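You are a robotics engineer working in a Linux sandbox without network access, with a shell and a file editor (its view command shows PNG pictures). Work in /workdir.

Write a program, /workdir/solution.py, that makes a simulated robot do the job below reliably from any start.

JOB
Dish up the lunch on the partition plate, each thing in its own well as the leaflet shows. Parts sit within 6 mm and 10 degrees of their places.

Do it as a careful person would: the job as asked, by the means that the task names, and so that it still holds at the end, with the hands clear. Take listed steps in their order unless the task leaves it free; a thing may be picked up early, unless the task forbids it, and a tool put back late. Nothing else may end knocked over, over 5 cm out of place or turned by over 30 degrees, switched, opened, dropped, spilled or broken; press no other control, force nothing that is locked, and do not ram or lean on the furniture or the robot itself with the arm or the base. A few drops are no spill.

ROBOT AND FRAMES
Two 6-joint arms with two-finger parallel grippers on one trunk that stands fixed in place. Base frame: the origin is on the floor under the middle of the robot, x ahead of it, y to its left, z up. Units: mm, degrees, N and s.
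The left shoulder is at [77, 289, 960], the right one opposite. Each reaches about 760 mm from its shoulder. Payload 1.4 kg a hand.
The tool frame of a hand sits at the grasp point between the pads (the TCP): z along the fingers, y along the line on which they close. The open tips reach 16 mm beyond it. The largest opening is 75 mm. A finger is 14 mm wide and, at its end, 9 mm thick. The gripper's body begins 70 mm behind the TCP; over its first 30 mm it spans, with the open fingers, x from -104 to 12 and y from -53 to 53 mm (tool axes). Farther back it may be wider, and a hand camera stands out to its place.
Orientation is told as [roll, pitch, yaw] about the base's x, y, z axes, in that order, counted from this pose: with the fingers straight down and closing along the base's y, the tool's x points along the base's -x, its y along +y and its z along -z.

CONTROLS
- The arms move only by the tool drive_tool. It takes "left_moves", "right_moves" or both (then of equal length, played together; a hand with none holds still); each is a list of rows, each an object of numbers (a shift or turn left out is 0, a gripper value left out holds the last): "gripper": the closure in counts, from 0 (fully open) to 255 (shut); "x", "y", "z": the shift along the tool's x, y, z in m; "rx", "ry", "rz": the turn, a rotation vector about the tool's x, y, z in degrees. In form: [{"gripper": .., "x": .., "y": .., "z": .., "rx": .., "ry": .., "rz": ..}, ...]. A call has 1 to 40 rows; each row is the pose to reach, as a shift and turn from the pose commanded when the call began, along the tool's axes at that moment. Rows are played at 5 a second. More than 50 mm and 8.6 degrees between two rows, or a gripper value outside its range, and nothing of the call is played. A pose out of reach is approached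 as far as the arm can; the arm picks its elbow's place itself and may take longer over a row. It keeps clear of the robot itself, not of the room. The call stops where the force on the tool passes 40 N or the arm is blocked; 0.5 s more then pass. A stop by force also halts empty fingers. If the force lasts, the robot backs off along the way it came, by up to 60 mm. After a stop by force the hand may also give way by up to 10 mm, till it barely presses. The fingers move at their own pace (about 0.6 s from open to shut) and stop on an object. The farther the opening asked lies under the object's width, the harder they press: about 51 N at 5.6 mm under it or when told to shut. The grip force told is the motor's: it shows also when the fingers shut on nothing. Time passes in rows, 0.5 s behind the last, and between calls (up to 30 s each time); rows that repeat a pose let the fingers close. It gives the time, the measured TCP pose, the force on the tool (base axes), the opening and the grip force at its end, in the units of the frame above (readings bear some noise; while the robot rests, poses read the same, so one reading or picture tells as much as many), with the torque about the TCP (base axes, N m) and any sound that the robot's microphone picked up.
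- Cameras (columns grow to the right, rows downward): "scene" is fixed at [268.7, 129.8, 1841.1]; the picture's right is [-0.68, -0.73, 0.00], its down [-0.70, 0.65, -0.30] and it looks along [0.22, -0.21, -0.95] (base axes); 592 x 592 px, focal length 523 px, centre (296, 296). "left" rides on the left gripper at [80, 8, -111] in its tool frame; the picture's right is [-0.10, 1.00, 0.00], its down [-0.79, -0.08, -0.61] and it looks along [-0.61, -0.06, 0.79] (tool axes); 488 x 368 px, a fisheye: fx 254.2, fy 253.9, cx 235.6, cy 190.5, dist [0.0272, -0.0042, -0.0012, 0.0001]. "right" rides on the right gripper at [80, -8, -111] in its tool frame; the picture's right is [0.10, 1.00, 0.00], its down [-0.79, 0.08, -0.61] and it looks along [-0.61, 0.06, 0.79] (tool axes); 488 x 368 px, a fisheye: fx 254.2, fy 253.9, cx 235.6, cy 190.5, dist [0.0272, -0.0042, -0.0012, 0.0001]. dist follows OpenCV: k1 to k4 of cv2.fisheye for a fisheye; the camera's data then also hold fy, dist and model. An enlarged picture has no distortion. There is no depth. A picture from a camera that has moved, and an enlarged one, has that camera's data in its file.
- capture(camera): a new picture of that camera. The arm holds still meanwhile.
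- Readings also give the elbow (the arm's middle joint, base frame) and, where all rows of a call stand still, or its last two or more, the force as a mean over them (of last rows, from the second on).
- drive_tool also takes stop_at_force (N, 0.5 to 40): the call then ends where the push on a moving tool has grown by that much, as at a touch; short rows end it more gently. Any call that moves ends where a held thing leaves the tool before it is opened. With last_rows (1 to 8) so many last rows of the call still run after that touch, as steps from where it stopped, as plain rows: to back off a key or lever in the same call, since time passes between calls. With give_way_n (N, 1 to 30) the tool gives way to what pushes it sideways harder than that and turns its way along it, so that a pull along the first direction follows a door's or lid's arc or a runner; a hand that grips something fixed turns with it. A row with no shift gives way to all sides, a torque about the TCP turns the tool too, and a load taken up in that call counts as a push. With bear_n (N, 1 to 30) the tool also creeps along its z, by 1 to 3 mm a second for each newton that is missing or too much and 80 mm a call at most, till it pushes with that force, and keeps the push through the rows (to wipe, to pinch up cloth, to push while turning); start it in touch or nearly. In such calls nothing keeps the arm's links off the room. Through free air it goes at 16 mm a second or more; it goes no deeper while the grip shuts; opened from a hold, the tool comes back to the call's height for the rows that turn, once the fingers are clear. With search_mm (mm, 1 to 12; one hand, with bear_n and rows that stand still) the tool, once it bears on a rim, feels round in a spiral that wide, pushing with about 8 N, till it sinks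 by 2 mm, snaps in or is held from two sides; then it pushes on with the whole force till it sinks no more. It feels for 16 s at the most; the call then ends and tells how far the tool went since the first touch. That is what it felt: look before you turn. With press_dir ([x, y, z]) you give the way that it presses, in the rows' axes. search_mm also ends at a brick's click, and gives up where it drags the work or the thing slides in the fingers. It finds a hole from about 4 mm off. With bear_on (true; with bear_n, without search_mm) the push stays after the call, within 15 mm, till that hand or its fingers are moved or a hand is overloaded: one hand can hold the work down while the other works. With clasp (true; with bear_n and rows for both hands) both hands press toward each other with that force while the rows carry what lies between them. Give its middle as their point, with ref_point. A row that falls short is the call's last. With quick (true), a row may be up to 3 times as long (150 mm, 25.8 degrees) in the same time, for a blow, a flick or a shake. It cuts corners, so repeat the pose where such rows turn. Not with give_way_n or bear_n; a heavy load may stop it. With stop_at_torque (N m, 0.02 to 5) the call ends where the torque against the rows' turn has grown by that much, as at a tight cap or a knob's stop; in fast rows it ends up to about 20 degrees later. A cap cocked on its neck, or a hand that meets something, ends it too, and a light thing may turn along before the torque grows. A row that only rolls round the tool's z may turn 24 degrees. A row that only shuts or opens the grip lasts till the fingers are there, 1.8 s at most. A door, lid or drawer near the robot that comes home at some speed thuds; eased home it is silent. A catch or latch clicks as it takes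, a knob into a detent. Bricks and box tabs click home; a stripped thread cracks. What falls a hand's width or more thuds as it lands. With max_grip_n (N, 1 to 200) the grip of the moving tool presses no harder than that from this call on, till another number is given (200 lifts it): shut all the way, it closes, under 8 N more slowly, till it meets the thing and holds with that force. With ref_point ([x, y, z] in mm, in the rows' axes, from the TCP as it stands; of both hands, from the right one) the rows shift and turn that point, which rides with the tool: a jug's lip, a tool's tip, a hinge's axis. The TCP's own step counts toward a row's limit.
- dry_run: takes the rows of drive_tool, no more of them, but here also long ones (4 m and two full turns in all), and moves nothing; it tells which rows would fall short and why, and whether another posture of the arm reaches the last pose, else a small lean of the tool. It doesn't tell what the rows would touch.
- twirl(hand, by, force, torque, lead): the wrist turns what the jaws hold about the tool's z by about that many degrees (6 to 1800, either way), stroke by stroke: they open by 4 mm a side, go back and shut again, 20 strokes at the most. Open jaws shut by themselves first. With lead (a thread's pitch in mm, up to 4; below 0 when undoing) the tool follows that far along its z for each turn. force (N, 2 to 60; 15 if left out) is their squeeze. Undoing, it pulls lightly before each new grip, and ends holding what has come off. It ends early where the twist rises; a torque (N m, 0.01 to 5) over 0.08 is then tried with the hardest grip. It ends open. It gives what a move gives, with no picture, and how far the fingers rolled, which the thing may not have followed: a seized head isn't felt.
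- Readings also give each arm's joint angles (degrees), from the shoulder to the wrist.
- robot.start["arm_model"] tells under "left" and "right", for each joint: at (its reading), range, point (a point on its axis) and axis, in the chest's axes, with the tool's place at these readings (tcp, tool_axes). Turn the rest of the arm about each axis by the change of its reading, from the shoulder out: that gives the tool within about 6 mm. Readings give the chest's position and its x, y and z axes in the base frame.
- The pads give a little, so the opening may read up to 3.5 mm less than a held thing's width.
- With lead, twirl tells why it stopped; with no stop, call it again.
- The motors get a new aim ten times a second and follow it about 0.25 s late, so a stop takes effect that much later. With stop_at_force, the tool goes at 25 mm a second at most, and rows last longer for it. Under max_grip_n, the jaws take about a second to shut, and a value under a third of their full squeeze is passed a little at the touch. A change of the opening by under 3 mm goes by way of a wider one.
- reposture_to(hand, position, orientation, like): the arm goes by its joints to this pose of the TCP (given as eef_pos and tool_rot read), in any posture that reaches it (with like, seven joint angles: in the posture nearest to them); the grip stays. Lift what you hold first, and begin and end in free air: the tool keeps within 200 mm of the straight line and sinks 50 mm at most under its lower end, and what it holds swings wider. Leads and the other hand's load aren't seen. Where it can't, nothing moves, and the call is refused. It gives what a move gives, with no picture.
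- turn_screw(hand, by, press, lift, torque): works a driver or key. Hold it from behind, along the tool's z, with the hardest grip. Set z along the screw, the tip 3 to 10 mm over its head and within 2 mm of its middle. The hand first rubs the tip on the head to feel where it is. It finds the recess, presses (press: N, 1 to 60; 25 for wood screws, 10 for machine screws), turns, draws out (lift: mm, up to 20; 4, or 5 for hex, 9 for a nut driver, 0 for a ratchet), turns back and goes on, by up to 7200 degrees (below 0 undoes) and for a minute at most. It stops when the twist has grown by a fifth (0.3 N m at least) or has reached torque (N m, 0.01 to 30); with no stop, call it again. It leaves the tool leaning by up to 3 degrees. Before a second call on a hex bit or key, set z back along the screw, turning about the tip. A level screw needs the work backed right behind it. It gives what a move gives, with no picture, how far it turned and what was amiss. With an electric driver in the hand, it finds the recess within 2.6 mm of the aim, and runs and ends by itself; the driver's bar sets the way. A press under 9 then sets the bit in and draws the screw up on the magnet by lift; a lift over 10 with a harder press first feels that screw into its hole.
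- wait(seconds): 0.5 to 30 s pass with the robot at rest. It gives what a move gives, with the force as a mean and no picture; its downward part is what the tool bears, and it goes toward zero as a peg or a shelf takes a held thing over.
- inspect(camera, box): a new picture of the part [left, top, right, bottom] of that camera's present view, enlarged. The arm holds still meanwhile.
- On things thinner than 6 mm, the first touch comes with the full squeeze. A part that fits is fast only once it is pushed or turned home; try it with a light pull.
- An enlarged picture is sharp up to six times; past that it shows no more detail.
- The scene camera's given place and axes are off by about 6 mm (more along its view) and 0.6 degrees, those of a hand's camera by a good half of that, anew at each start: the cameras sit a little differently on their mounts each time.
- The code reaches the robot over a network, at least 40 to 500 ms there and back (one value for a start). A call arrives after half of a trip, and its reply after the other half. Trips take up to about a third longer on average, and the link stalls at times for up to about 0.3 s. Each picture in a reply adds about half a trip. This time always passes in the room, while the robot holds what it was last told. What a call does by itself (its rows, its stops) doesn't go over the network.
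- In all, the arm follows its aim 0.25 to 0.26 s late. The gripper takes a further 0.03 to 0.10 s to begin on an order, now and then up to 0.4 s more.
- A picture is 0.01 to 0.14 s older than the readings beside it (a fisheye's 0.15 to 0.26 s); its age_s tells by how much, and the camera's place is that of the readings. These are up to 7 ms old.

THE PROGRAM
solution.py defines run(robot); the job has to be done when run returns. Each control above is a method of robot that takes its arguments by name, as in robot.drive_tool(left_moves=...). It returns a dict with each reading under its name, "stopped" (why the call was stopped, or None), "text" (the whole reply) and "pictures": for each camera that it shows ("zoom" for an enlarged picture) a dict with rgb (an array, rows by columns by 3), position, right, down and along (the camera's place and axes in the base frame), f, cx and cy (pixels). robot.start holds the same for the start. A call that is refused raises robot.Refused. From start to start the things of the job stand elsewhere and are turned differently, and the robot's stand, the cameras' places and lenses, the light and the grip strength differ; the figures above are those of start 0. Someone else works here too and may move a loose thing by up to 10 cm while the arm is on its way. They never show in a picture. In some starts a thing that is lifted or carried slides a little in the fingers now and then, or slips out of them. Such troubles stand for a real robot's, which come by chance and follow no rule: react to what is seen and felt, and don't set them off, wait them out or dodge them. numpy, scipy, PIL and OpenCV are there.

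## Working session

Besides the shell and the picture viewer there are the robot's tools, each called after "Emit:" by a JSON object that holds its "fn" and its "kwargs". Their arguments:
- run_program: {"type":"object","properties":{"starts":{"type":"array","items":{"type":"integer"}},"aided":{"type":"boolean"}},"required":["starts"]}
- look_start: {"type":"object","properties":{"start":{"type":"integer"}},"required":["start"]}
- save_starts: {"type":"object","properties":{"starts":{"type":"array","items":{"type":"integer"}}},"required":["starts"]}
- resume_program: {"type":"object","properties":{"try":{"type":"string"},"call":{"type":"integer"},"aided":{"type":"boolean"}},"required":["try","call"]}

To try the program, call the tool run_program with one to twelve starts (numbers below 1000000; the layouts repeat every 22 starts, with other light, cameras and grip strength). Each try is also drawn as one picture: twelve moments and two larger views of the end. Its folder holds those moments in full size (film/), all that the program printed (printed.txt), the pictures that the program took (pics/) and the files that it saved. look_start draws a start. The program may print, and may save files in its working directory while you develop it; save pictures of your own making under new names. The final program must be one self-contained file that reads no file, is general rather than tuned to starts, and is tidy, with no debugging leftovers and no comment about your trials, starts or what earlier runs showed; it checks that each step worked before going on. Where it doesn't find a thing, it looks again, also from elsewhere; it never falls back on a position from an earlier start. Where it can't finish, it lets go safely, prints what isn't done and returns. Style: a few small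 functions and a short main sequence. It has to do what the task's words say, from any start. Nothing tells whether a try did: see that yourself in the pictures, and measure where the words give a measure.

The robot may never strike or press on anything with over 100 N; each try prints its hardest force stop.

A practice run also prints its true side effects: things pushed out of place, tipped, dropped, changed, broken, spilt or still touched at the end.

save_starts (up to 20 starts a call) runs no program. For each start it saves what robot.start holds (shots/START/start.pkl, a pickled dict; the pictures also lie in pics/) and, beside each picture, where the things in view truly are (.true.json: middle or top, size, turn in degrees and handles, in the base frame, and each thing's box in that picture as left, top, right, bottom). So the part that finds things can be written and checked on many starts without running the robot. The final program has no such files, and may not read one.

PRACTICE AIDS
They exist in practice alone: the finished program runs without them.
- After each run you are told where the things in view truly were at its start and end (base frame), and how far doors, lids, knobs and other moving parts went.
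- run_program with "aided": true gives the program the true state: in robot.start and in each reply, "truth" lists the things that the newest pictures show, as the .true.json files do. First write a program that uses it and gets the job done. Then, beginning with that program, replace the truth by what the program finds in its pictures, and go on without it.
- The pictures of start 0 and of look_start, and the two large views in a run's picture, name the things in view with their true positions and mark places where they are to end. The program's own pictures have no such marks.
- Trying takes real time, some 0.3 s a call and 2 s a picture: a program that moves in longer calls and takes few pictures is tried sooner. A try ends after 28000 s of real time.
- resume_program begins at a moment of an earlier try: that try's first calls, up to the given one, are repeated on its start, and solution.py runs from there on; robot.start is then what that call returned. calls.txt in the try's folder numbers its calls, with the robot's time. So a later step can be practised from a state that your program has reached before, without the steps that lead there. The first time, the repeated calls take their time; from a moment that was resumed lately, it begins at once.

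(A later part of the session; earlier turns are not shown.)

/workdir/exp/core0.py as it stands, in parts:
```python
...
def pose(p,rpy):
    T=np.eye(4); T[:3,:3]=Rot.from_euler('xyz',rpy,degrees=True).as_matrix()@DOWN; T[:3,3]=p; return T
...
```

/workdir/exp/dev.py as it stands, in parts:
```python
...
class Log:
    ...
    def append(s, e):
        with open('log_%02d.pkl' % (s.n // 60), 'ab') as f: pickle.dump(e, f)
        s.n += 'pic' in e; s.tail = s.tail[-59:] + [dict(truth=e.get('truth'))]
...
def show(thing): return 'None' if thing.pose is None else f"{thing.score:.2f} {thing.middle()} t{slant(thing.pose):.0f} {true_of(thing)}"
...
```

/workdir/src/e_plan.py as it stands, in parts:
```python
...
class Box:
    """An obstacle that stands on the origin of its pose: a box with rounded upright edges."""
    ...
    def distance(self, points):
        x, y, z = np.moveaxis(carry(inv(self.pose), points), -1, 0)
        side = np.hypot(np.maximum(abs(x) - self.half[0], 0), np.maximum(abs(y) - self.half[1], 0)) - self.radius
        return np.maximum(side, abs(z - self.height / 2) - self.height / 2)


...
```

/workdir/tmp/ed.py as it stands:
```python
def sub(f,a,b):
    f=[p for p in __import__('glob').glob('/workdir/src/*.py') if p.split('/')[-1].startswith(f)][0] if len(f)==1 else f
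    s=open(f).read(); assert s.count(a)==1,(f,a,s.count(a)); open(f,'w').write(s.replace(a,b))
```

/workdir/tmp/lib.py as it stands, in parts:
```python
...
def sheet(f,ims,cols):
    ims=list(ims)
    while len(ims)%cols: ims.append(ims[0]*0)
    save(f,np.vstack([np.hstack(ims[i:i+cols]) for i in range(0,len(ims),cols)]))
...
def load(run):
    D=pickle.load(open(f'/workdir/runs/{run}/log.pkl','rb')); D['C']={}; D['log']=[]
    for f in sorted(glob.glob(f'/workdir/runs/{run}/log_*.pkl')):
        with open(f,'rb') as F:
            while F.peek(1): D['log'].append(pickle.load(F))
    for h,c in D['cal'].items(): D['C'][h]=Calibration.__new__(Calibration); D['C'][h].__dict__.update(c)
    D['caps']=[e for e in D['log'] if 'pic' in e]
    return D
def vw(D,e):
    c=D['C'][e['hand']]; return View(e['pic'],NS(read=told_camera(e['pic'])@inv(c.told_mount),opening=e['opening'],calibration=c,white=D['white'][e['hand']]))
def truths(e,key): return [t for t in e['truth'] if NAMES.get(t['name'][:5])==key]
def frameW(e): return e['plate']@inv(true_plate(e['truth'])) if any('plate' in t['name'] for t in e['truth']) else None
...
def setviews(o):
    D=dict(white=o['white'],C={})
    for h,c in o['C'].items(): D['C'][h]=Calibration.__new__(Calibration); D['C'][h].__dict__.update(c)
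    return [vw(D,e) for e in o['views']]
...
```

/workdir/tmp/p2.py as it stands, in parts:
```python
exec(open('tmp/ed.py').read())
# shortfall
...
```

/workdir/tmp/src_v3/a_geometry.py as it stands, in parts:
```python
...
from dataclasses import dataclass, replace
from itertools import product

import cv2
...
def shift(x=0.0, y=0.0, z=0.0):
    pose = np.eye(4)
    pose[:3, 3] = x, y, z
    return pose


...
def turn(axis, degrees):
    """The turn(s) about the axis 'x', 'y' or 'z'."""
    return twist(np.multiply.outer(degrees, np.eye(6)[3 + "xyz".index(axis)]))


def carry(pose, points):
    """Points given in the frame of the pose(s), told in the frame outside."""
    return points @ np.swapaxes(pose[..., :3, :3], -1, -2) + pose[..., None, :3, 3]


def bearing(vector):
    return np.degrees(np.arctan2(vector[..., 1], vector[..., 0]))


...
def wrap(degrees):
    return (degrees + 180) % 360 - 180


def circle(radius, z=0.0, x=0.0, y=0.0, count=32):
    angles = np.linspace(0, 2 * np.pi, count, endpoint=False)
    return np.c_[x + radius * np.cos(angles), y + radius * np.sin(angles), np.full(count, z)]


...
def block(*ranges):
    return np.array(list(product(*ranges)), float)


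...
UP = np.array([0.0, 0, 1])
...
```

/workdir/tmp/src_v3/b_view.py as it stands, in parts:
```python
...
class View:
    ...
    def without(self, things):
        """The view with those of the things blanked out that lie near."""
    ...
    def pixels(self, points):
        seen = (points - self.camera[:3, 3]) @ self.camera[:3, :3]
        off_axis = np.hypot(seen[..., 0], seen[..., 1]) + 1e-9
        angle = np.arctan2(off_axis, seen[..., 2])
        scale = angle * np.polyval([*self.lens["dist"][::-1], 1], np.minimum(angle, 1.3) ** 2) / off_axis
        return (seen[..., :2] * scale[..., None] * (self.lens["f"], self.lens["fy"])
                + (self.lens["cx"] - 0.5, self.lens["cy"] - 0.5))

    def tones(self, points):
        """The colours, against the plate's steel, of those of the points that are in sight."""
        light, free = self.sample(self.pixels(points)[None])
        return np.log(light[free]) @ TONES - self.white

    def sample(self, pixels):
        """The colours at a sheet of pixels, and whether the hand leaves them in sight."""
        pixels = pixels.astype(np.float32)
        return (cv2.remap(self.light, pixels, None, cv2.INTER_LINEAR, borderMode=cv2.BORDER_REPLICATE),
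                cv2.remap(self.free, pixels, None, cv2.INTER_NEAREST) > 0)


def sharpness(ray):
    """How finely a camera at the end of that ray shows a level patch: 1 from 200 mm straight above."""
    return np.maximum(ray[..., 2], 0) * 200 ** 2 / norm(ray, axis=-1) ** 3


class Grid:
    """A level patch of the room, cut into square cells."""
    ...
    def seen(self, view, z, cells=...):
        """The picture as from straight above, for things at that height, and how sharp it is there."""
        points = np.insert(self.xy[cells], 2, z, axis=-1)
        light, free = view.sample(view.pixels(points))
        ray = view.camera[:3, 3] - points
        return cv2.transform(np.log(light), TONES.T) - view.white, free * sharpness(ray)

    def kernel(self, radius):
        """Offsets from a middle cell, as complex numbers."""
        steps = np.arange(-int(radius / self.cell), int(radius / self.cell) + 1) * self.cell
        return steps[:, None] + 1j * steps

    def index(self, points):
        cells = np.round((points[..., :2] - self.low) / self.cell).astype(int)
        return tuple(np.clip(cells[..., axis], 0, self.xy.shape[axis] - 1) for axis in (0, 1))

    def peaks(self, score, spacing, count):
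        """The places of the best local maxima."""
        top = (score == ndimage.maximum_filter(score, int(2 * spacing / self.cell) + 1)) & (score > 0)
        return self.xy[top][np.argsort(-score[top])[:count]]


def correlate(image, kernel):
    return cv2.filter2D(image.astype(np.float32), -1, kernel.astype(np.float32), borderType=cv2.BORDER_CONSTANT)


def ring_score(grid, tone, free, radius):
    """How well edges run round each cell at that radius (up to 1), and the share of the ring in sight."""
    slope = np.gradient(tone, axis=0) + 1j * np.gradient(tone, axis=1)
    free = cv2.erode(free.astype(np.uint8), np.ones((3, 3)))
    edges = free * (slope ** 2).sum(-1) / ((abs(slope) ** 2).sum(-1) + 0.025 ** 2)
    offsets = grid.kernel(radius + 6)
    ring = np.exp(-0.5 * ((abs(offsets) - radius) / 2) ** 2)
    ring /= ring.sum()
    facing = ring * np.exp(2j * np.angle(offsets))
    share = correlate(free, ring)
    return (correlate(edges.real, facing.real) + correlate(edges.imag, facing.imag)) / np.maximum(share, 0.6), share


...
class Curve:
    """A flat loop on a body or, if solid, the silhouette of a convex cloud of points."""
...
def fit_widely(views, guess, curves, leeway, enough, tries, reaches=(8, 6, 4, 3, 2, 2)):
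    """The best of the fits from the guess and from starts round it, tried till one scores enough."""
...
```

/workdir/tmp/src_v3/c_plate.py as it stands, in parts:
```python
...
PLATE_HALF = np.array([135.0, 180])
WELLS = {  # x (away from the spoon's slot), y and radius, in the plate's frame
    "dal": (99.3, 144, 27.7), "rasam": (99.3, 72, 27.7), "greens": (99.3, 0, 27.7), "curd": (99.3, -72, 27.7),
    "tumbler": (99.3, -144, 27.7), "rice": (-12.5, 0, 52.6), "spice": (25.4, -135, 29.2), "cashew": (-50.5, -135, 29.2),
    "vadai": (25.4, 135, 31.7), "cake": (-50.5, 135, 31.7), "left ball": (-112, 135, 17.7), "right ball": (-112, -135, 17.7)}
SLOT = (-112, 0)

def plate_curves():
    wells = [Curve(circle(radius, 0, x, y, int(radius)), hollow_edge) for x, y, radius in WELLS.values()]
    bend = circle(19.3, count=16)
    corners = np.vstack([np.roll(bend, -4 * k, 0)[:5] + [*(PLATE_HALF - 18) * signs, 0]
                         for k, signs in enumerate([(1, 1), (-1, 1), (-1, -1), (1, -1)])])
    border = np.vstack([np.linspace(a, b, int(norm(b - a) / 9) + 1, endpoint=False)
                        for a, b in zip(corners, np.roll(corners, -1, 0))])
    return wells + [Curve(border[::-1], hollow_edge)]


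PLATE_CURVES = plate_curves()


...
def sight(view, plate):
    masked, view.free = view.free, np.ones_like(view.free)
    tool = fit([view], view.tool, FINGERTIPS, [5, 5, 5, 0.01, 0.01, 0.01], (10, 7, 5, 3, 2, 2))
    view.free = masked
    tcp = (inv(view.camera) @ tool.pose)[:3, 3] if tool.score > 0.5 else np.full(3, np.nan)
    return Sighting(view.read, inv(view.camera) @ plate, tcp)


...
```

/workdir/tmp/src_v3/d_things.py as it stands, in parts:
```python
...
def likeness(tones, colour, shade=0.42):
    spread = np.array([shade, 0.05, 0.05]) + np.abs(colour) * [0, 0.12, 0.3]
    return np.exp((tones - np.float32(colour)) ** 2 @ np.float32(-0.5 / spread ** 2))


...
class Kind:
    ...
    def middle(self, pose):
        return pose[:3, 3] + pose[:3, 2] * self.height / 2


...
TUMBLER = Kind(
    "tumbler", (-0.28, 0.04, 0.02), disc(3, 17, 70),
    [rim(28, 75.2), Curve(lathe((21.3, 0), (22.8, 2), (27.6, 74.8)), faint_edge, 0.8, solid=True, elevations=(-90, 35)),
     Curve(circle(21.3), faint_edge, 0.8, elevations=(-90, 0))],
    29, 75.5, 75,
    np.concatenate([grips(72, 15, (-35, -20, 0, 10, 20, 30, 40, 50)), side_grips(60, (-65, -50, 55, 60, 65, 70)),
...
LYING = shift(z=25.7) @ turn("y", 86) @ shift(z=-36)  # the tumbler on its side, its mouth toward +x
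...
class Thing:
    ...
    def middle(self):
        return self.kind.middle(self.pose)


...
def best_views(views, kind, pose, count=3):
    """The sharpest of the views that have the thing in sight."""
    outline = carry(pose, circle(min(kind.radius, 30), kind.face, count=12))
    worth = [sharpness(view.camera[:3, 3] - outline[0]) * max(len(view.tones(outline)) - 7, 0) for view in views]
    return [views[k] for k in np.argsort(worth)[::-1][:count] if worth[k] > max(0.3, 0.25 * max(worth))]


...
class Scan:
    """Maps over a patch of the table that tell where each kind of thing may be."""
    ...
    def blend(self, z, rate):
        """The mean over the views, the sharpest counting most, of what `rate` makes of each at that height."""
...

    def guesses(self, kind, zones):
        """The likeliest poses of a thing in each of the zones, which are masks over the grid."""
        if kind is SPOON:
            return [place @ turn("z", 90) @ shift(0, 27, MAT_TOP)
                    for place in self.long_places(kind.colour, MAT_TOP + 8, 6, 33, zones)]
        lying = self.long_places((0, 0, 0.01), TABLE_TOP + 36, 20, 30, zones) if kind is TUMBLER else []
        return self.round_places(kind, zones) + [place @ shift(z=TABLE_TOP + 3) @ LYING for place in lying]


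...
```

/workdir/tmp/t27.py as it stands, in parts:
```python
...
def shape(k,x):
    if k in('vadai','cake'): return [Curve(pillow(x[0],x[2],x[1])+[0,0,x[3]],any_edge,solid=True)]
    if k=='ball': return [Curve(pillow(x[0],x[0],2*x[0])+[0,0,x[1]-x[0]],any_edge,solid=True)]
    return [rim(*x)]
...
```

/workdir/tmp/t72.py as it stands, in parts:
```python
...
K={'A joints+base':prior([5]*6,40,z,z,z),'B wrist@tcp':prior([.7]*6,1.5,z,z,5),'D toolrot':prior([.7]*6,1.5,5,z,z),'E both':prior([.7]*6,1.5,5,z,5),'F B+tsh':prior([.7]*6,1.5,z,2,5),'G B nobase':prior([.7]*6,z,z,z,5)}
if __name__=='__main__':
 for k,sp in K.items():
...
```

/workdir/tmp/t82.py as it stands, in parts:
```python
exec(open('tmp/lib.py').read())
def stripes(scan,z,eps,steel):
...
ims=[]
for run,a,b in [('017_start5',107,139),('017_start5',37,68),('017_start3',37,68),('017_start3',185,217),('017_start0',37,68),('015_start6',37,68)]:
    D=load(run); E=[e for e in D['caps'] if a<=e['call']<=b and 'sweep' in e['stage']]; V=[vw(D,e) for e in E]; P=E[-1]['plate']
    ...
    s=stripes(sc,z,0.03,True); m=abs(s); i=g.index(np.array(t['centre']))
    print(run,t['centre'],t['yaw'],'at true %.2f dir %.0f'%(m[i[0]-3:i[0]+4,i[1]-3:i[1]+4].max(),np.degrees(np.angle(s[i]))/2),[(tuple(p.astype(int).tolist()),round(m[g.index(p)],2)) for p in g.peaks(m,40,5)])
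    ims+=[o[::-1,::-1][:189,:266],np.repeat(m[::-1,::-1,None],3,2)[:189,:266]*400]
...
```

View /workdir/tmp/o.png

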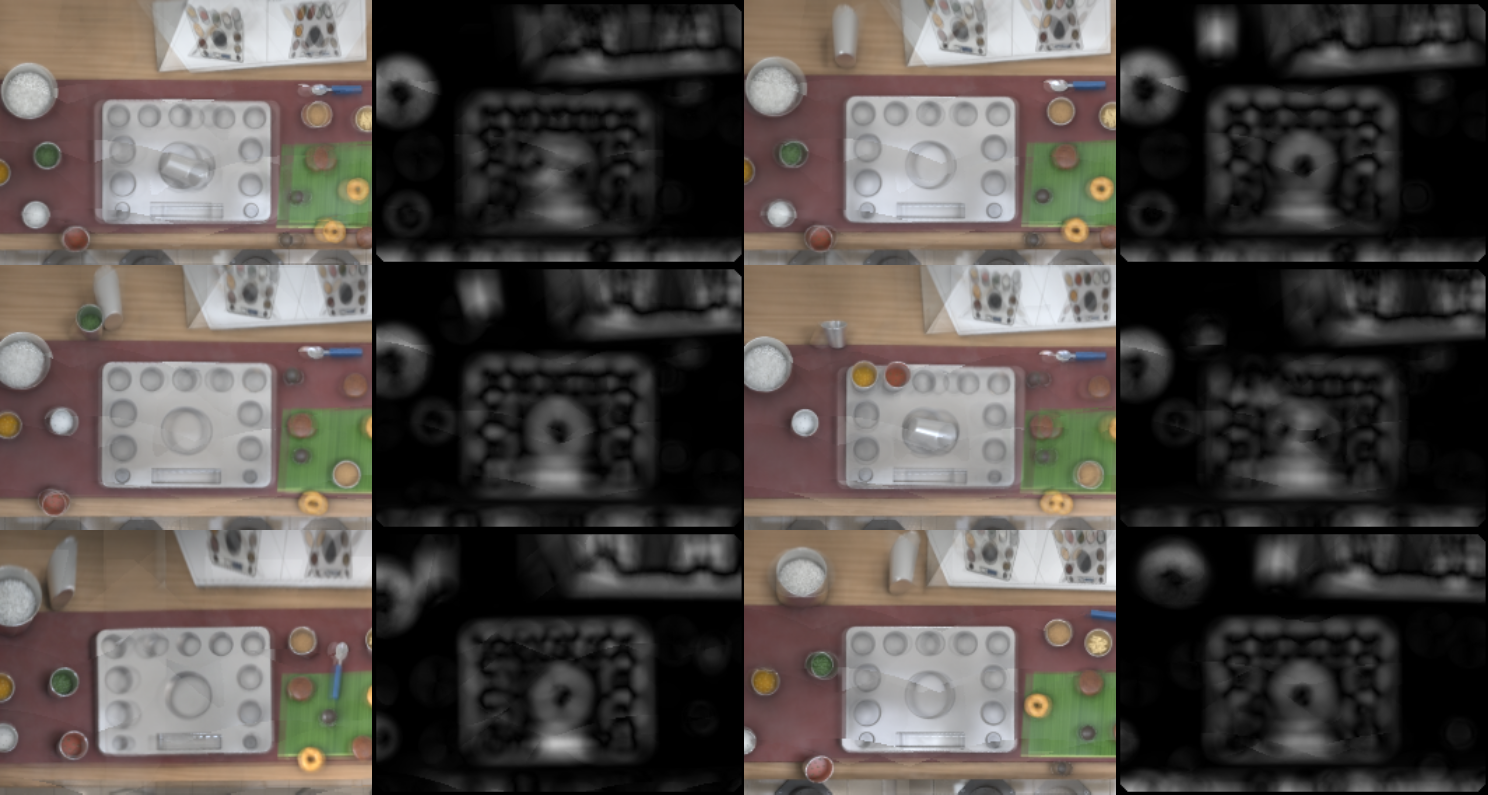

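```bash
cd /workdir; export OMP_NUM_THREADS=1; cat > tmp/t83.py <<'E'
exec(open('tmp/lib.py').read())
def plain(view,plate):
    view=copy(view); view.free=view.free.copy()
    slot=np.vstack([np.linspace(a,b,12) for a,b in zip(block((-18,18),(-76,76),[0])[[0,1,3,2]],block((-18,18),(-76,76),[0])[[1,3,2,0]])])+[*SLOT,0]
    loops=[carry(plate,loop-UP*depth) for loop in [c.points for c in PLATE_CURVES]+[slot] for depth in (0,5,10)]
    cv2.polylines(view.free,[view.pixels(l).astype(np.int32) for l in loops],True,0,7)
    return view
def stripes(scan,z,eps,least):
    g=scan.grid; tot=np.zeros(g.xy.shape[:2],complex); W=np.zeros(g.xy.shape[:2])
    for v in scan.views:
        tone,sharp=g.seen(v,z); free=cv2.erode((sharp>0).astype(np.uint8),np.ones((3,3)))
        sl=np.gradient(tone[...,0],axis=0)+1j*np.gradient(tone[...,0],axis=1)
        e=free*sl**2/(abs(sl)**2+eps**2)*likeness(tone,(0,0.02,0.02),2)**0.5
        k=abs(g.kernel(30))<=29; k=k/k.sum(); sh=correlate(free,k)
        s=(correlate(e.real,k)+1j*correlate(e.imag,k))/np.maximum(sh,least); w=(sharpness(v.camera[:3,3]-np.insert(g.xy,2,z,-1))*sh)**2
        tot+=s*w; W+=w
    return tot/(W+0.002)
if __name__=='__main__':
  ims=[]
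  for run,a,b in [('017_start5',107,139),('017_start5',37,68),('017_start3',37,68),('017_start3',185,217),('017_start3',232,263),('015_start6',37,68)]:
    D=load(run); E=[e for e in D['caps'] if a<=e['call']<=b and 'sweep' in e['stage']]; P=E[-1]['plate']; V=[plain(vw(D,e),P) for e in E]
    g=Grid(P[:2,3]-[230,400],P[:2,3]+[340,400]); sc=Scan(V,g)
    t=[t for e in E for t in truths(e,'tumbler')][-1]; z=t['centre'][2]+8
    v=max(V,key=lambda v:sharpness(v.camera[:3,3]-P[:3,3])*len(v.tones(P[:3,3]+circle(20))))
    o=(v.lens['rgb']*(0.5+0.5*v.free[...,None]))
    s=stripes(sc,z,0.03,0.35); m=abs(s); i=g.index(np.array(t['centre']))
    print(run,t['centre'],t['yaw'],'at true %.2f dir %.0f'%(m[i[0]-3:i[0]+4,i[1]-3:i[1]+4].max(),np.degrees(np.angle(s[i]))/2),[(tuple(p.astype(int).tolist()),float(round(m[g.index(p)],2))) for p in g.peaks(m,40,5)])
    ims+=[cv2.resize(o,(266,189),interpolation=cv2.INTER_AREA),np.repeat(m[::-1,::-1,None],3,2)[:189,:266]*400]
  sheet('tmp/o.png',[cv2.resize(np.clip(i,0,255).astype(np.uint8),None,fx=1.4,fy=1.4) for i in ims],4)
E
python3 tmp/t83.py
```

```text
017_start5 [368.0, 128.0, 779.0] -29.0 at true 0.34 dir -18 [((158, -124), 0.4), ((158, 469), 0.4), ((158, 370), 0.4), ((158, 106), 0.39), ((353, 139), 0.36)]
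017_start5 [643.0, 303.0, 765.0] -69.0 at true 0.41 dir 89 [((648, 302), 0.41), ((159, -30), 0.37), ((159, 371), 0.37), ((159, 293), 0.37), ((159, 476), 0.35)]
017_start3 [705.0, 242.0, 766.0] -79.0 at true 0.36 dir -77 [((705, 242), 0.36), ((612, 470), 0.36), ((597, 398), 0.34), ((666, -57), 0.33), ((717, -303), 0.32)]
017_start3 [424.0, 75.0, 780.0] 165.0 at true 0.29 dir -13 [((598, 470), 0.36), ((448, 74), 0.35), ((217, -69), 0.34), ((586, 401), 0.33), ((649, -57), 0.29)]
017_start3 [424.0, 75.0, 780.0] 165.0 at true 0.35 dir -15 [((211, -54), 0.39), ((598, 443), 0.38), ((217, -168), 0.36), ((424, 83), 0.35), ((325, 74), 0.33)]
015_start6 [653.0, 77.0, 766.0] -87.0 at true 0.37 dir 88 [((157, 389), 0.51), ((157, 47), 0.43), ((652, 77), 0.37), ((157, 296), 0.36), ((622, -99), 0.35)]
```

View /workdir/tmp/o.png

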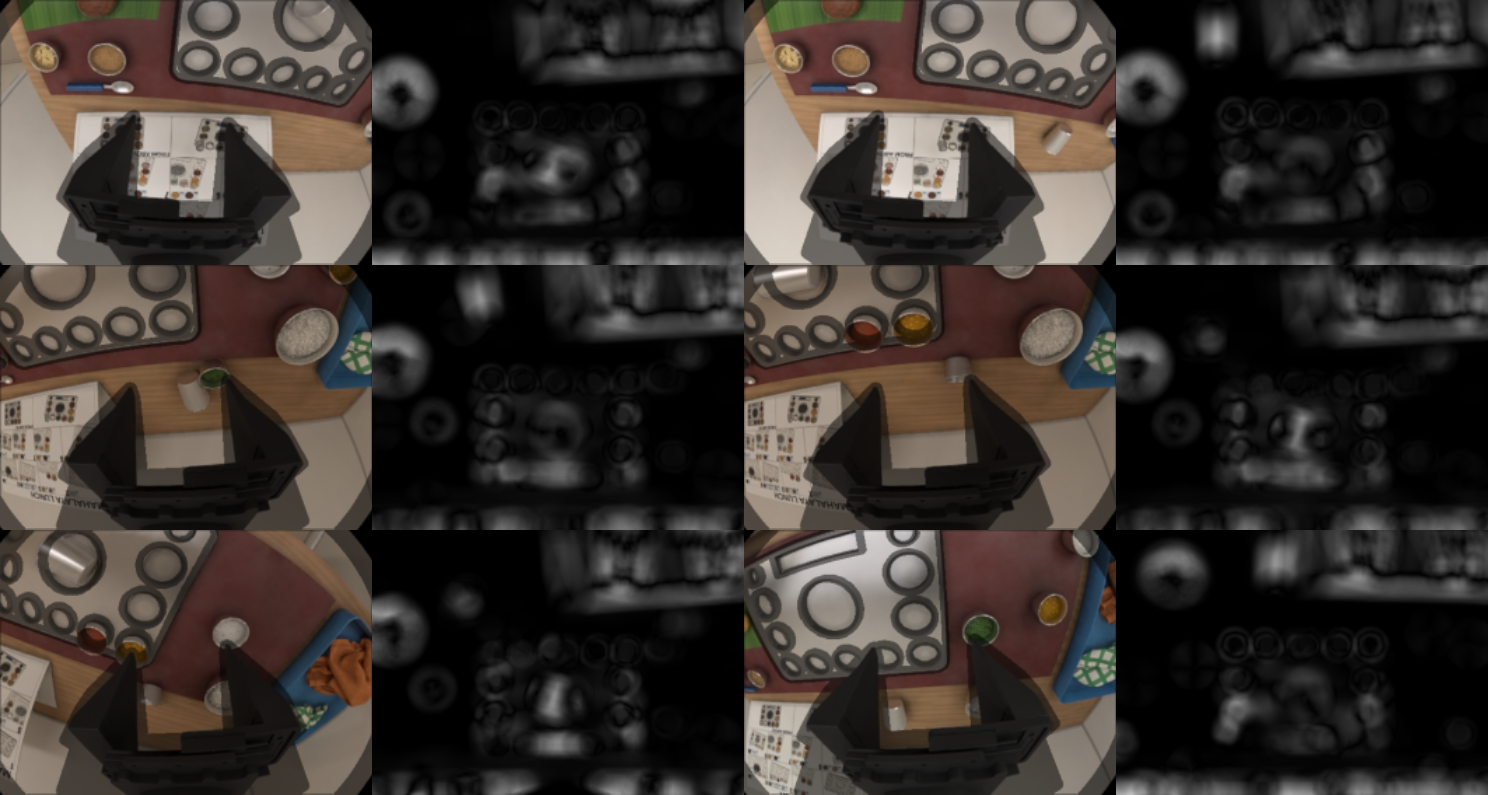

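```bash
cd /workdir; export OMP_NUM_THREADS=1; cat > tmp/p3.py <<'E'
exec(open('tmp/ed.py').read())
sub('c','''def plate_curves():
    wells = [Curve(circle(radius, 0, x, y, int(radius)), hollow_edge) for x, y, radius in WELLS.values()]
    bend = circle(19.3, count=16)
    corners = np.vstack([np.roll(bend, -4 * k, 0)[:5] + [*(PLATE_HALF - 18) * signs, 0]
                         for k, signs in enumerate([(1, 1), (-1, 1), (-1, -1), (1, -1)])])
    border = np.vstack([np.linspace(a, b, int(norm(b - a) / 9) + 1, endpoint=False)
                        for a, b in zip(corners, np.roll(corners, -1, 0))])
    return wells + [Curve(border[::-1], hollow_edge)]


PLATE_CURVES = plate_curves()
''','''def rectangle(half, radius):
    """Points round a rectangle with round corners, whose middles lie `half` from its own."""
    corners = np.vstack([np.roll(circle(radius, count=16), -4 * k, 0)[:5] + [*np.multiply(half, signs), 0]
                         for k, signs in enumerate([(1, 1), (-1, 1), (-1, -1), (1, -1)])])
    return np.vstack([np.linspace(a, b, int(norm(b - a) / 9) + 1, endpoint=False)
                      for a, b in zip(corners, np.roll(corners, -1, 0))])


PLATE_CURVES = [*(Curve(circle(radius, 0, x, y, int(radius)), hollow_edge) for x, y, radius in WELLS.values()),
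                Curve(rectangle(PLATE_HALF - 18, 19.3)[::-1], hollow_edge)]


def without_wells(view, plate):
    """The view with the plate's own edges blanked out."""
    view, loops = view.without([]), [curve.points for curve in PLATE_CURVES] + [rectangle((17, 75), 1) + [*SLOT, 0]]
    pixels = [view.pixels(carry(plate, loop - depth * UP)).astype(np.int32) for loop in loops for depth in (0, 5, 10)]
    cv2.polylines(view.free, pixels, True, 0, 7)
    return view
''')
sub('b','''def ring_score(grid, tone, free, radius):
    """How well edges run round each cell at that radius (up to 1), and the share of the ring in sight."""
    slope = np.gradient(tone, axis=0) + 1j * np.gradient(tone, axis=1)
    free = cv2.erode(free.astype(np.uint8), np.ones((3, 3)))
    edges = free * (slope ** 2).sum(-1) / ((abs(slope) ** 2).sum(-1) + 0.025 ** 2)
    offsets = grid.kernel(radius + 6)
''','''def edge_map(tone, free):
    """The edges as complex numbers, of twice the angle that they face and of up to unit length, and where they show."""
    slope = np.gradient(tone, axis=0) + 1j * np.gradient(tone, axis=1)
    free = cv2.erode(free.astype(np.uint8), np.ones((3, 3)))
    return free * (slope ** 2).sum(-1) / ((abs(slope) ** 2).sum(-1) + 0.025 ** 2), free


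def ring_score(grid, tone, free, radius):
    """How well edges run round each cell at that radius (up to 1), and the share of the ring in sight."""
    (edges, free), offsets = edge_map(tone, free), grid.kernel(radius + 6)
''')
sub('d','''    def guesses(self, kind, zones):''','''    def striped_places(self, z, radius, zone):
        """Where, and which way, a round bar of steel lies, by the stripes of light along it."""
        def rate(part, tone, free):
            (edges, free), patch = edge_map(tone, free), abs(self.grid.kernel(radius)) <= radius
            share = correlate(free, patch / patch.sum())
            return correlate(part(edges) * likeness(tone, (0, 0.02, 0.02), 2), patch / patch.sum()) / np.maximum(share, 0.35), share

        stripes = self.blend(z, partial(rate, np.real)) + 1j * self.blend(z, partial(rate, np.imag))
        return [shift(*xy) @ turn("z", 90 + np.angle(stripes[self.grid.index(xy)], deg=True) / 2)
                for xy in self.grid.peaks(abs(stripes) * zone - 0.1, 30, 3)]

    def guesses(self, kind, zones):''')
sub('a','from itertools import product\n','from functools import partial\nfrom itertools import product\n')
E
python3 tmp/p3.py; cat > tmp/t84.py <<'E'
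exec(open('tmp/lib.py').read())
def tpose(e):
    t=truths(e,'tumbler'); W=frameW(e)
    return t and W is not None and (carry(W,np.array([t[0]['centre']]))[0],t[0]['yaw'])
def go(V,P,c,masked,lee,tries):
    M=[without_wells(v,P) for v in V]; g=Grid(P[:2,3]-200,P[:2,3]+200); box=Box(P@shift(z=-106.5),PLATE_HALF-18,18,100)
    zone=box.distance(np.insert(g.xy,2,740,-1))<0; out=[]
    for place in Scan(M,g).striped_places(790,29,zone):
        G=place@shift(z=759); B=best_views(V,TUMBLER,G@LYING); B=[M[V.index(b)] for b in B] if masked else B
        if not B: continue
        f=max([fit_widely(B,G@turn('z',y)@LYING,TUMBLER.curves,lee,1.0,tries) for y in (0,180)],key=lambda f:f.score)
        d=norm(TUMBLER.middle(f.pose)-c); out.append(f"{'*' if d<8 else ''}{f.score:.2f}/{f.count} g{norm(G[:2,3]-c[:2]):.0f} d{d:.0f} b{bearing(f.pose[:3,2]):.0f}")
    return ' | '.join(out)
for run,a,b in [('017_start5',88,92),('017_start5',95,101),('017_start5',107,139),('017_start5',37,68),('017_start3',37,68),('017_start3',103,108),('017_start3',185,217),('017_start3',232,263),('017_start3',336,341),('017_start3',346,351),('017_start3',110,135),('015_start6',37,68),('015_start6',10,30)]:
    D=load(run); E=[e for e in D['caps'] if a<=e['call']<=b]; P=E[-1]['plate'] if b>30 else D['caps'][40]['plate']; V=[vw(D,e) for e in E]
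    for e in E: e['plate']=P
    c,yaw=[x for x in map(tpose,E) if x][-1]; print(run,a,b,len(V),c,yaw)
    for m in 0,1:
        t0=time.time(); print('   ',m,go(V,P,c,m,[10,10,4,2,2,10],10),'%.1fs'%(time.time()-t0))
E
python3 tmp/t84.py
```

```text
017_start5 88 92 2 [366.95 128.18 779.  ] -29.0
    0 *0.60/160 g2 d1 b-113 | 0.54/24 g106 d122 b41 1.7s
    1 *0.58/142 g2 d2 b-112 | 0.34/23 g106 d122 b58 1.5s
017_start5 95 101 4 [366.67 127.33 778.87] -29.0
    0 *0.82/208 g2 d3 b-113 | 0.25/192 g102 d95 b-125 | 0.38/74 g134 d130 b106 3.2s
    1 *0.93/157 g2 d3 b-113 | 0.21/130 g102 d101 b-129 | 0.36/41 g134 d131 b103 3.7s
017_start5 107 139 16 [366.66 127.65 778.7 ] -29.0
    0 0.36/172 g30 d11 b-100 | 0.31/190 g41 d26 b-111 | 0.31/269 g101 d111 b-95 4.7s
    1 0.45/113 g30 d12 b-108 | 0.29/132 g41 d35 b-107 | 0.30/156 g101 d116 b-86 4.1s
017_start5 37 68 16 [641.66 303.95 765.  ] -69.0
    0 0.40/224 g432 d438 b84 | 0.33/160 g448 d440 b-91 | 0.30/224 g292 d294 b117 5.1s
    1 0.32/133 g432 d449 b86 | 0.40/77 g448 d468 b-94 | 0.21/108 g292 d269 b-42 4.8s
017_start3 37 68 16 [705.9 240.8 766. ] -79.0
    0 0.28/221 g380 d381 b85 | 0.38/224 g426 d442 b94 | 0.49/233 g360 d381 b-86 4.9s
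    1 0.23/147 g380 d383 b-86 | 0.36/127 g426 d445 b85 | 0.21/77 g360 d365 b-48 5.1s
017_start3 103 108 3 [423.24  73.03 780.39] 165.0
    0 *0.90/144 g23 d2 b-106 | 0.48/140 g120 d119 b-87 | 0.38/122 g107 d125 b-86 3.8s
    1 *0.83/181 g23 d2 b-106 | 0.43/88 g120 d117 b-86 | 0.29/85 g107 d94 b-80 3.2s
017_start3 185 217 16 [422.65  74.05 780.1 ] 165.0
    0 *0.75/168 g32 d3 b-105 | 0.32/220 g59 d57 b84 | 0.38/224 g103 d98 b85 4.8s
    1 *0.75/156 g32 d3 b-106 | 0.20/148 g59 d54 b77 | 0.36/119 g103 d120 b85 5.2s
017_start3 232 263 16 [422.65  74.05 780.1 ] 165.0
    0 0.39/192 g97 d116 b87 | 0.42/213 g37 d26 b-109 | 0.46/157 g157 d170 b-91 4.2s
    1 0.40/118 g97 d116 b87 | 0.40/121 g37 d26 b-109 | 0.29/43 g157 d176 b88 4.5s
017_start3 336 341 4 [422.59  73.2  780.94] 165.0
    0 0.45/208 g44 d21 b-100 | 0.26/232 g88 d88 b-107 | 0.27/225 g92 d82 b-107 3.4s
    1 0.50/152 g44 d23 b-99 | 0.24/115 g88 d86 b-105 | 0.36/128 g92 d78 b-92 4.4s
017_start3 346 351 3 [424.64  73.27 780.  ] 165.0
    0 0.41/160 g109 d95 b86 | 0.25/139 g112 d114 b30 | *0.37/240 g26 d3 b89 3.4s
    1 0.44/93 g109 d105 b82 | 0.19/104 g112 d128 b25 | *0.62/211 g26 d5 b-106 3.0s
017_start3 110 135 10 [422.4   74.94 779.73] 165.0
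    0 0.43/142 g171 d156 b-1 | 0.52/137 g120 d130 b81 1.7s
    1 0.40/95 g171 d196 b24 | 0.26/61 g120 d129 b88 1.8s
015_start6 37 68 15 [650.34  78.67 766.  ] -87.0
    0 0.37/240 g310 d313 b-54 | 0.26/176 g259 d276 b104 | 0.39/223 g398 d391 b97 3.1s
    1 0.24/76 g310 d318 b-59 | 0.11/142 g259 d229 b92 | 0.40/85 g398 d409 b87 2.8s
015_start6 10 30 11 [650.67  78.44 766.  ] -87.0
    0 0.48/176 g375 d374 b82 | 0.47/146 g385 d381 b85 | 0.33/336 g337 d328 b173 2.9s
    1 0.56/90 g375 d371 b81 | 0.45/97 g385 d370 b85 | 0.19/171 g337 d355 b144 2.6s
```

```bash
cd /workdir; export OMP_NUM_THREADS=1; cat > tmp/t85.py <<'E'
exec(open('tmp/lib.py').read())
def tpose(e):
    t=truths(e,'tumbler'); W=frameW(e)
    return t and W is not None and (carry(W,np.array([t[0]['centre']]))[0],t[0]['yaw'])
def stripe(views,pose):
    out=[]
    for v in views:
        eye=(inv(pose)@v.camera)[:3,3]; a=np.arctan2(eye[1],eye[0])+np.arcsin(np.linspace(-.85,.85,20))[:,None]; z=np.linspace(8,68,20); r=22.6+z*5/75
        pts=np.stack([r*np.cos(a),r*np.sin(a),z+0*a],-1)
        light,free=v.sample(v.pixels(carry(pose,pts.reshape(-1,3))).reshape(20,20,2)); L=np.log(light).mean(-1)
        ok=(free[1:,1:]&free[:-1,1:]&free[1:,:-1])
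        if ok.sum()<100: continue
        out.append((abs(np.diff(L,axis=0))[:,1:][ok].mean(),abs(np.diff(L,axis=1))[1:][ok].mean()))
    return np.mean(out,0) if out else np.array([0,0])
R=[]
def go(V,P,c,lee,tries):
    M=[without_wells(v,P) for v in V]; g=Grid(P[:2,3]-200,P[:2,3]+200); box=Box(P@shift(z=-106.5),PLATE_HALF-18,18,100)
    zone=box.distance(np.insert(g.xy,2,740,-1))<0; out=[]
    for place in Scan(M,g).striped_places(785,32,zone):
        G=place@shift(z=759); B0=best_views(V,TUMBLER,G@LYING); B=[M[V.index(b)] for b in B0]
        if not B: continue
        f=max([fit_widely(B,G@turn('z',y)@LYING,TUMBLER.curves,lee,1.0,tries) for y in (0,180)],key=lambda f:f.score)
        d=norm(TUMBLER.middle(f.pose)-c); s=stripe(B0,f.pose); out.append(f"{'*' if d<8 else ''}{f.score:.2f}/{f.count} g{norm(G[:2,3]-c[:2]):.0f} d{d:.0f} s{s[0]:.3f},{s[1]:.3f}")
    return ' | '.join(out)
for run,a,b in [('017_start5',88,92),('017_start5',95,101),('017_start5',107,139),('017_start5',37,68),('017_start3',37,68),('017_start3',103,108),('017_start3',185,217),('017_start3',232,263),('017_start3',336,341),('017_start3',346,351),('017_start3',110,135),('015_start6',37,68),('015_start6',10,30)]:
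    D=load(run); E=[e for e in D['caps'] if a<=e['call']<=b]; P=E[-1]['plate'] if b>30 else D['caps'][40]['plate']; V=[vw(D,e) for e in E]
    for e in E: e['plate']=P
    c,yaw=[x for x in map(tpose,E) if x][-1]
    t0=time.time(); print(run,a,b,len(V),go(V,P,c,[15,15,4,2,2,8],25),'%.1fs'%(time.time()-t0))
E
python3 tmp/t85.py
```

```text
017_start5 88 92 2 *0.77/75 g5 d5 s0.074,0.010 | 0.27/30 g106 d103 s0.032,0.029 2.8s
017_start5 95 101 4 *0.93/157 g4 d2 s0.078,0.015 | 0.43/153 g106 d86 s0.012,0.017 | 0.27/28 g96 d82 s0.011,0.007 5.4s
017_start5 107 139 16 *0.62/156 g26 d6 s0.029,0.005 | *0.63/113 g44 d3 s0.039,0.005 | 0.46/74 g168 d171 s0.036,0.061 6.8s
017_start5 37 68 16 0.31/132 g431 d437 s0.097,0.038 | 0.44/70 g461 d461 s0.028,0.068 | 0.21/123 g292 d281 s0.033,0.038 6.9s
017_start3 37 68 16 0.21/149 g381 d425 s0.100,0.027 | 0.52/110 g360 d400 s0.074,0.026 | 0.49/113 g476 d507 s0.081,0.054 7.8s
017_start3 103 108 3 0.55/95 g19 d25 s0.094,0.036 | 0.55/70 g114 d145 s0.129,0.070 | 0.60/74 g128 d137 s0.134,0.072 5.1s
017_start3 185 217 16 *0.75/157 g35 d3 s0.065,0.005 | 0.29/196 g82 d113 s0.107,0.023 | 0.53/110 g146 d164 s0.073,0.026 6.8s
017_start3 232 263 16 0.40/117 g97 d121 s0.081,0.025 | 0.48/113 g39 d27 s0.056,0.021 | 0.62/44 g161 d187 s0.066,0.054 8.7s
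017_start3 336 341 4 *0.92/114 g44 d1 s0.094,0.015 | 0.40/128 g97 d75 s0.035,0.041 7.2s
017_start3 346 351 3 0.22/62 g114 d139 s0.054,0.106 | 0.48/99 g107 d104 s0.127,0.025 | *0.62/214 g25 d5 s0.018,0.006 9.3s
017_start3 110 135 10 0.42/87 g169 d197 s0.111,0.158 | 0.53/68 g121 d148 s0.056,0.038 | 0.21/108 g69 d65 s0.047,0.081 10.5s
015_start6 37 68 15 0.27/104 g311 d321 s0.041,0.051 | 0.54/74 g351 d350 s0.031,0.078 | 0.46/67 g397 d417 s0.184,0.037 10.3s
015_start6 10 30 11 0.34/91 g210 d206 s0.058,0.054 | 0.24/53 g338 d332 s0.078,0.093 | 0.26/128 g335 d373 s0.071,0.129 12.8s
```

```bash
cd /workdir; export OMP_NUM_THREADS=1; cat > tmp/mkly.py <<'E'
exec(open('tmp/lib.py').read())
def tpose(e):
    t=truths(e,'tumbler'); W=frameW(e)
    return t and W is not None and (carry(W,np.array([t[0]['centre']]))[0],t[0]['yaw'],t[0]['tilt'])
S=[]
for run,a,b in [('017_start5',88,92),('017_start5',95,101),('017_start5',107,139),('017_start3',103,108),('017_start3',185,217),('017_start3',232,263),('017_start3',276,307),('017_start3',336,341),('017_start3',346,351),('017_start5',37,68),('017_start3',37,68),('015_start6',37,68),('017_start0',37,68)]:
    D=load(run); E=[e for e in D['caps'] if a<=e['call']<=b]; P=E[-1]['plate']
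    for e in E: e['plate']=P
    c,yaw,tilt=[x for x in map(tpose,E) if x][-1]
    S.append(dict(name=f'{run} {a}',views=E,white=D['white'],C=D['cal'],plate=P,c=c,yaw=yaw,tilt=tilt,things=E[-1]['things']))
pickle.dump(S,open('tmp/ly.pkl','wb'))
E
python3 tmp/mkly.py; cat > tmp/t86.py <<'E'
exec(open('tmp/lib.py').read())
def places(self,z,zone,eps,k,w):
    def rate(yaw,tone,free):
        slope=(np.gradient(tone[...,0],axis=0)+1j*np.gradient(tone[...,0],axis=1))*np.exp(-1j*np.radians(yaw))
        free=cv2.erode(free.astype(np.uint8),np.ones((3,3)))
        across,along=(free*abs(p)/(abs(p)+eps) for p in (slope.imag,slope.real))
        at=self.grid.kernel(46)*np.exp(-1j*np.radians(yaw))
        left,right,inside=((abs(at.real)<32)&(abs(at.imag-m)<h) for m,h in ((26,5),(-26,5),(0,22)))
        mean=lambda im,b:correlate(im,b/b.sum())
        e=cv2.dilate(across-k*along,np.ones((2,2)))
        return np.minimum(mean(e,left),mean(e,right))+w*mean(across-k*along,inside)-mean(along,inside), mean(free,inside)>0.8
    yaws=np.arange(0,180,10); sc=[self.blend(z,partial(rate,y)) for y in yaws]; m=np.max(sc,0)
    return [(xy,yaws[np.argmax(sc,0)[self.grid.index(xy)]],m[self.grid.index(xy)]) for xy in self.grid.peaks((m+1)*zone,20,4)]
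S=pickle.load(open('tmp/ly.pkl','rb'))
for eps,k,w in (0.04,1,0.5),(0.02,1,0.5),(0.04,2,0.5),(0.02,2,1):
  print(eps,k,w)
  for o in S[:11]:
    V=setviews(o); P=o['plate']; g=Grid(P[:2,3]-230,P[:2,3]+230); box=Box(P@shift(z=-106.5),PLATE_HALF-18,18,100); zone=box.distance(np.insert(g.xy,2,740,-1))<0
    t0=time.time(); R=places(Scan(V,g),785,zone,eps,k,w); u=np.exp(-1j*np.radians(o['yaw']+90))
    print('  ',o['name'],' | '.join((lambda d:f"{s:.2f}"+(f" *{d.real:.0f},{d.imag:.0f},{wrap(2*(y-o['yaw']-90))/2:.0f}" if abs(d)<40 else ''))(complex(*(xy-o['c'][:2]))*u) for xy,y,s in R),'%.1fs'%(time.time()-t0))
E
python3 tmp/t86.py
```

```text
0.04 1 0.5
   017_start5 88 0.33 *4,3,9 | 0.29 *12,-23,19 | 0.21 | 0.21 0.6s
   017_start5 95 0.86 | 0.44 | 0.35 *-1,0,9 | 0.31 1.1s
   017_start5 107 0.48 | 0.31 *-4,-1,9 | 0.30 | 0.23 3.3s
   017_start3 103 0.60 | 0.37 *1,2,5 | 0.35 | 0.23 0.8s
   017_start3 185 0.51 | 0.30 | 0.22 *-6,3,5 | 0.19 3.1s
   017_start3 232 0.62 | 0.26 *-2,1,5 | 0.18 | 0.18 3.3s
   017_start3 276 0.51 | 0.25 *-11,-1,5 | 0.17 | 0.14 3.0s
   017_start3 336 0.62 | 0.38 *3,6,5 | 0.23 | 0.23 1.0s
   017_start3 346 0.42 | 0.29 | 0.26 | 0.23 *-14,-2,5 0.8s
   017_start5 37 0.47 | 0.32 | 0.21 | 0.15 3.3s
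   017_start3 37 0.50 | 0.18 | 0.13 | 0.11 3.4s
0.02 1 0.5
   017_start5 88 0.28 *5,1,9 | 0.27 *14,-22,19 | 0.22 | 0.20 0.6s
   017_start5 95 0.81 | 0.45 | 0.37 | 0.26 *-4,-1,9 1.1s
   017_start5 107 0.45 | 0.30 *-4,-1,9 | 0.28 | 0.28 3.2s
   017_start3 103 0.53 | 0.32 *1,2,5 | 0.31 | 0.20 0.8s
   017_start3 185 0.50 | 0.28 | 0.24 *-9,3,5 | 0.20 3.1s
   017_start3 232 0.59 | 0.26 *-2,1,5 | 0.12 | 0.12 3.2s
   017_start3 276 0.45 | 0.20 *-1,-4,-5 | 0.14 | 0.11 3.0s
   017_start3 336 0.53 | 0.34 *-0,5,5 | 0.23 | 0.20 1.0s
   017_start3 346 0.34 | 0.34 | 0.30 | 0.24 0.8s
   017_start5 37 0.41 | 0.34 | 0.28 | 0.17 4.5s
   017_start3 37 0.48 | 0.13 | 0.12 | 0.11 4.9s
0.04 2 0.5
   017_start5 88 0.07 | 0.07 *12,-23,19 | 0.05 *5,1,9 | 0.02 0.8s
   017_start5 95 0.72 | 0.28 | 0.10 | 0.04 1.6s
   017_start5 107 0.27 | 0.09 *-4,-1,9 | 0.03 | -0.03 4.7s
   017_start3 103 0.40 | 0.17 | 0.11 *1,2,5 | 0.06 1.2s
   017_start3 185 0.35 | 0.04 | -0.03 *-9,3,5 | -0.05 4.7s
   017_start3 232 0.44 | 0.03 *-2,1,5 | -0.05 | -0.06 4.9s
   017_start3 276 0.29 | 0.25 | 0.00 *-2,-2,-5 | -0.04 4.9s
   017_start3 336 0.41 | 0.14 *-0,5,5 | 0.07 | 0.03 1.7s
   017_start3 346 0.16 | 0.14 | 0.14 | 0.11 1.3s
   017_start5 37 0.22 | 0.17 | 0.08 | 0.02 4.9s
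   017_start3 37 0.32 | -0.06 | -0.08 | -0.10 4.9s
0.02 2 1
   017_start5 88 0.09 | 0.01 | 0.00 | 0.00 0.9s
   017_start5 95 0.73 | 0.61 | 0.34 | 0.13 1.7s
   017_start5 107 0.16 | 0.01 | -0.03 *-4,-1,9 | -0.14 4.9s
   017_start3 103 0.28 | 0.07 | 0.00 | 0.00 1.3s
   017_start3 185 0.29 | -0.02 | -0.14 *-5,1,5 | -0.15 4.7s
   017_start3 232 0.38 | -0.07 *-2,1,5 | -0.13 | -0.19 4.2s
   017_start3 276 0.15 | 0.14 | -0.16 | -0.18 *-2,-2,-5 4.2s
   017_start3 336 0.25 | 0.00 | 0.00 | 0.00 1.5s
   017_start3 346 0.07 | 0.00 | 0.00 | 0.00 1.1s
   017_start5 37 0.17 | 0.16 | 0.08 | -0.09 4.2s
   017_start3 37 0.22 | -0.13 | -0.15 | -0.19 3.8s
```

```bash
cd /workdir; export OMP_NUM_THREADS=1; cat > tmp/t87.py <<'E'
exec(open('tmp/lib.py').read())
exec(open('tmp/t85.py').read().split('R=[]')[0].split("t[0]['yaw'])\n")[1])
def places(self,z,zones):
    def rate(yaw,tone,free):
        slope=(np.gradient(tone,axis=0)+1j*np.gradient(tone,axis=1))*np.exp(-1j*np.radians(yaw))
        free=cv2.erode(free.astype(np.uint8),np.ones((3,3)))
        across,along=(free*norm(p,axis=-1)/(norm(p,axis=-1)+0.04) for p in (slope.imag,slope.real))
        at=self.grid.kernel(46)*np.exp(-1j*np.radians(yaw))
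        left,right,inside=((abs(at.real)<32)&(abs(at.imag-m)<h) for m,h in ((26,5),(-26,5),(0,22)))
        mean=lambda im,b:correlate(im,b/b.sum())
        e=cv2.dilate(across-along,np.ones((2,2)))
        return (0.1+np.minimum(mean(e,left),mean(e,right))+mean(0.5*across-1.5*along,inside))*mean(likeness(tone,(-0.1,0.02,0.02),2)**0.5,inside), mean(free,inside)>0.8
    yaws=np.arange(0,180,12); sc=[self.blend(z,partial(rate,y)) for y in yaws]; m=np.max(sc,0)
    return [[(xy,yaws[np.argmax(sc,0)[self.grid.index(xy)]],m[self.grid.index(xy)]) for xy in self.grid.peaks(m*zone,20,4)] for zone in zones]
S=pickle.load(open('tmp/ly.pkl','rb'))
for o in S[int(sys.argv[1])::2]:
    V=setviews(o); P=o['plate']; g=Grid(P[:2,3]-[200,400],P[:2,3]+[330,400]); box=Box(P@shift(z=-106.5),PLATE_HALF-18,18,100); zone=box.distance(np.insert(g.xy,2,740,-1))<0
    t0=time.time(); R=places(Scan(V,g),778,[zone,~zone&(g.xy[...,1]>P[1,3])]); t1=time.time()-t0; u=np.exp(-1j*np.radians(o['yaw']+90))
    print(o['name'],'%.1fs'%t1)
    for r,zz in zip(R,(759,745)):
      out=[]
      for xy,y,s in r:
        G=shift(*xy,zz)@turn('z',y); B0=best_views(V,TUMBLER,G@LYING); d=complex(*(xy-o['c'][:2]))*u; txt=f"{s:.2f}"+(f"({d.real:.0f},{d.imag:.0f})" if abs(d)<30 else '')
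        for B in (B0,[without_wells(b,P) for b in B0]) if B0 and zz>750 else ():
            f=max([fit_widely(B,G@turn('z',y)@LYING,TUMBLER.curves,[8,8,4,2,2,6],1.0,10) for y in (0,180)],key=lambda f:f.score)
            dd=norm(TUMBLER.middle(f.pose)-o['c']); k=np.exp(-(max(stripe(B0,f.pose)[1]-0.01,0)/0.018)**2)
            txt+=f" {'*' if dd<8 else ''}{f.score:.2f}x{k:.1f}"
        out.append(txt)
      print('     ',' | '.join(out))
E
(python3 tmp/t87.py 0 > tmp/o1.txt 2>&1 & python3 tmp/t87.py 1 > tmp/o2.txt 2>&1; wait); cat tmp/o1.txt tmp/o2.txt
```

```text
017_start5 88 1.2s
      0.34(17,-24) 0.57x0.7 0.61x0.8 | 0.33(8,-1) *0.61x1.0 *0.58x1.0 | 0.26 0.26x1.0 0.17x1.0 | 0.23 0.29x1.0 0.16x1.0
      0.32 | 0.03 | 0.03 | 0.03
017_start5 107 7.1s
      0.26(-6,-2) *0.57x1.0 *0.68x1.0 | 0.25 0.35x0.0 0.33x0.4 | 0.24 0.33x0.1 0.16x0.1 | 0.22 0.21x0.2 0.12x0.9
      0.20 | 0.17 | 0.12 | 0.10
017_start3 185 8.2s
      0.32 0.36x0.2 0.33x0.5 | 0.30 0.32x0.9 0.20x0.9 | 0.24 0.23x0.0 0.17x0.0 | 0.20 0.21x0.8 0.16x1.0
      0.16 | 0.08 | 0.05 | 0.04
017_start3 276 7.6s
      0.26 0.28x0.8 0.14x0.9 | 0.23 0.31x0.4 0.33x0.3 | 0.22(-0,2) *0.68x1.0 *0.68x1.0 | 0.22 0.32x0.7 0.30x0.7
      0.11 | 0.08 | 0.05 | 0.05
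017_start3 346 1.9s
      0.29 0.26x0.2 0.15x0.0 | 0.23 0.22x0.8 0.12x0.6 | 0.23(-19,3) 0.30x1.0 *0.50x1.0 | 0.18 0.45x0.7 0.42x0.7
      0.09 | 0.06 | 0.05 | 0.02
017_start3 37 7.3s
      0.30 0.35x0.3 0.33x0.5 | 0.26 0.30x0.6 0.24x1.0 | 0.18 0.31x0.0 0.11x1.0 | 0.17 0.20x0.8 0.18x0.9
      0.49(12,3) | 0.17 | 0.08 | 0.04
017_start0 37 7.0s
      0.40 0.42x0.6 0.45x0.7 | 0.32 0.36x0.7 0.23x1.0 | 0.20 0.19x0.9 0.15x0.2 | 0.19 0.33x0.9 0.14x1.0
      0.45(2,2) | 0.30 | 0.07 | 0.05
017_start5 95 2.5s
      0.31(-3,-1) *0.83x0.9 *0.93x0.9 | 0.26 0.27x0.3 0.15x0.5 | 0.24 0.29x0.0 0.20x1.0 | 0.20 0.22x1.0 0.15x0.2
      0.15 | 0.12 | 0.04 | 0.04
017_start3 103 1.8s
      0.30(0,24) *0.69x0.9 *0.75x0.9 | 0.27(3,3) *0.91x0.9 *0.77x0.9 | 0.25 0.38x1.0 0.21x1.0 | 0.24 0.21x0.1 0.14x0.3
      0.08 | 0.04 | 0.03 | 0.03
017_start3 232 8.1s
      0.38 0.40x0.5 0.40x0.6 | 0.34 0.32x0.9 0.27x0.9 | 0.22 0.31x0.0 0.20x0.0 | 0.21(-4,4) *0.68x1.0 *0.69x1.0
      0.24 | 0.06 | 0.04 | 0.03
017_start3 336 2.6s
      0.31(-0,24) *0.75x0.9 *0.79x0.9 | 0.24 0.24x0.0 0.17x0.2 | 0.24 0.23x1.0 0.14x0.6 | 0.24 0.33x1.0 0.20x1.0
      0.08 | 0.03 | 0.02 | 0.01
017_start5 37 8.1s
      0.25 0.31x0.4 0.35x0.3 | 0.25 0.33x0.5 0.17x0.4 | 0.24 0.39x0.0 0.33x0.5 | 0.23 0.21x1.0 0.12x1.0
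      0.51(5,-4) | 0.19 | 0.18 | 0.12
015_start6 37 7.1s
      0.28 0.50x0.4 0.42x0.1 | 0.22 0.30x0.2 0.25x0.0 | 0.19 0.24x1.0 0.13x0.9 | 0.18 0.43x0.0 0.31x0.3
      0.39(11,1) | 0.22 | 0.09 | 0.08
```

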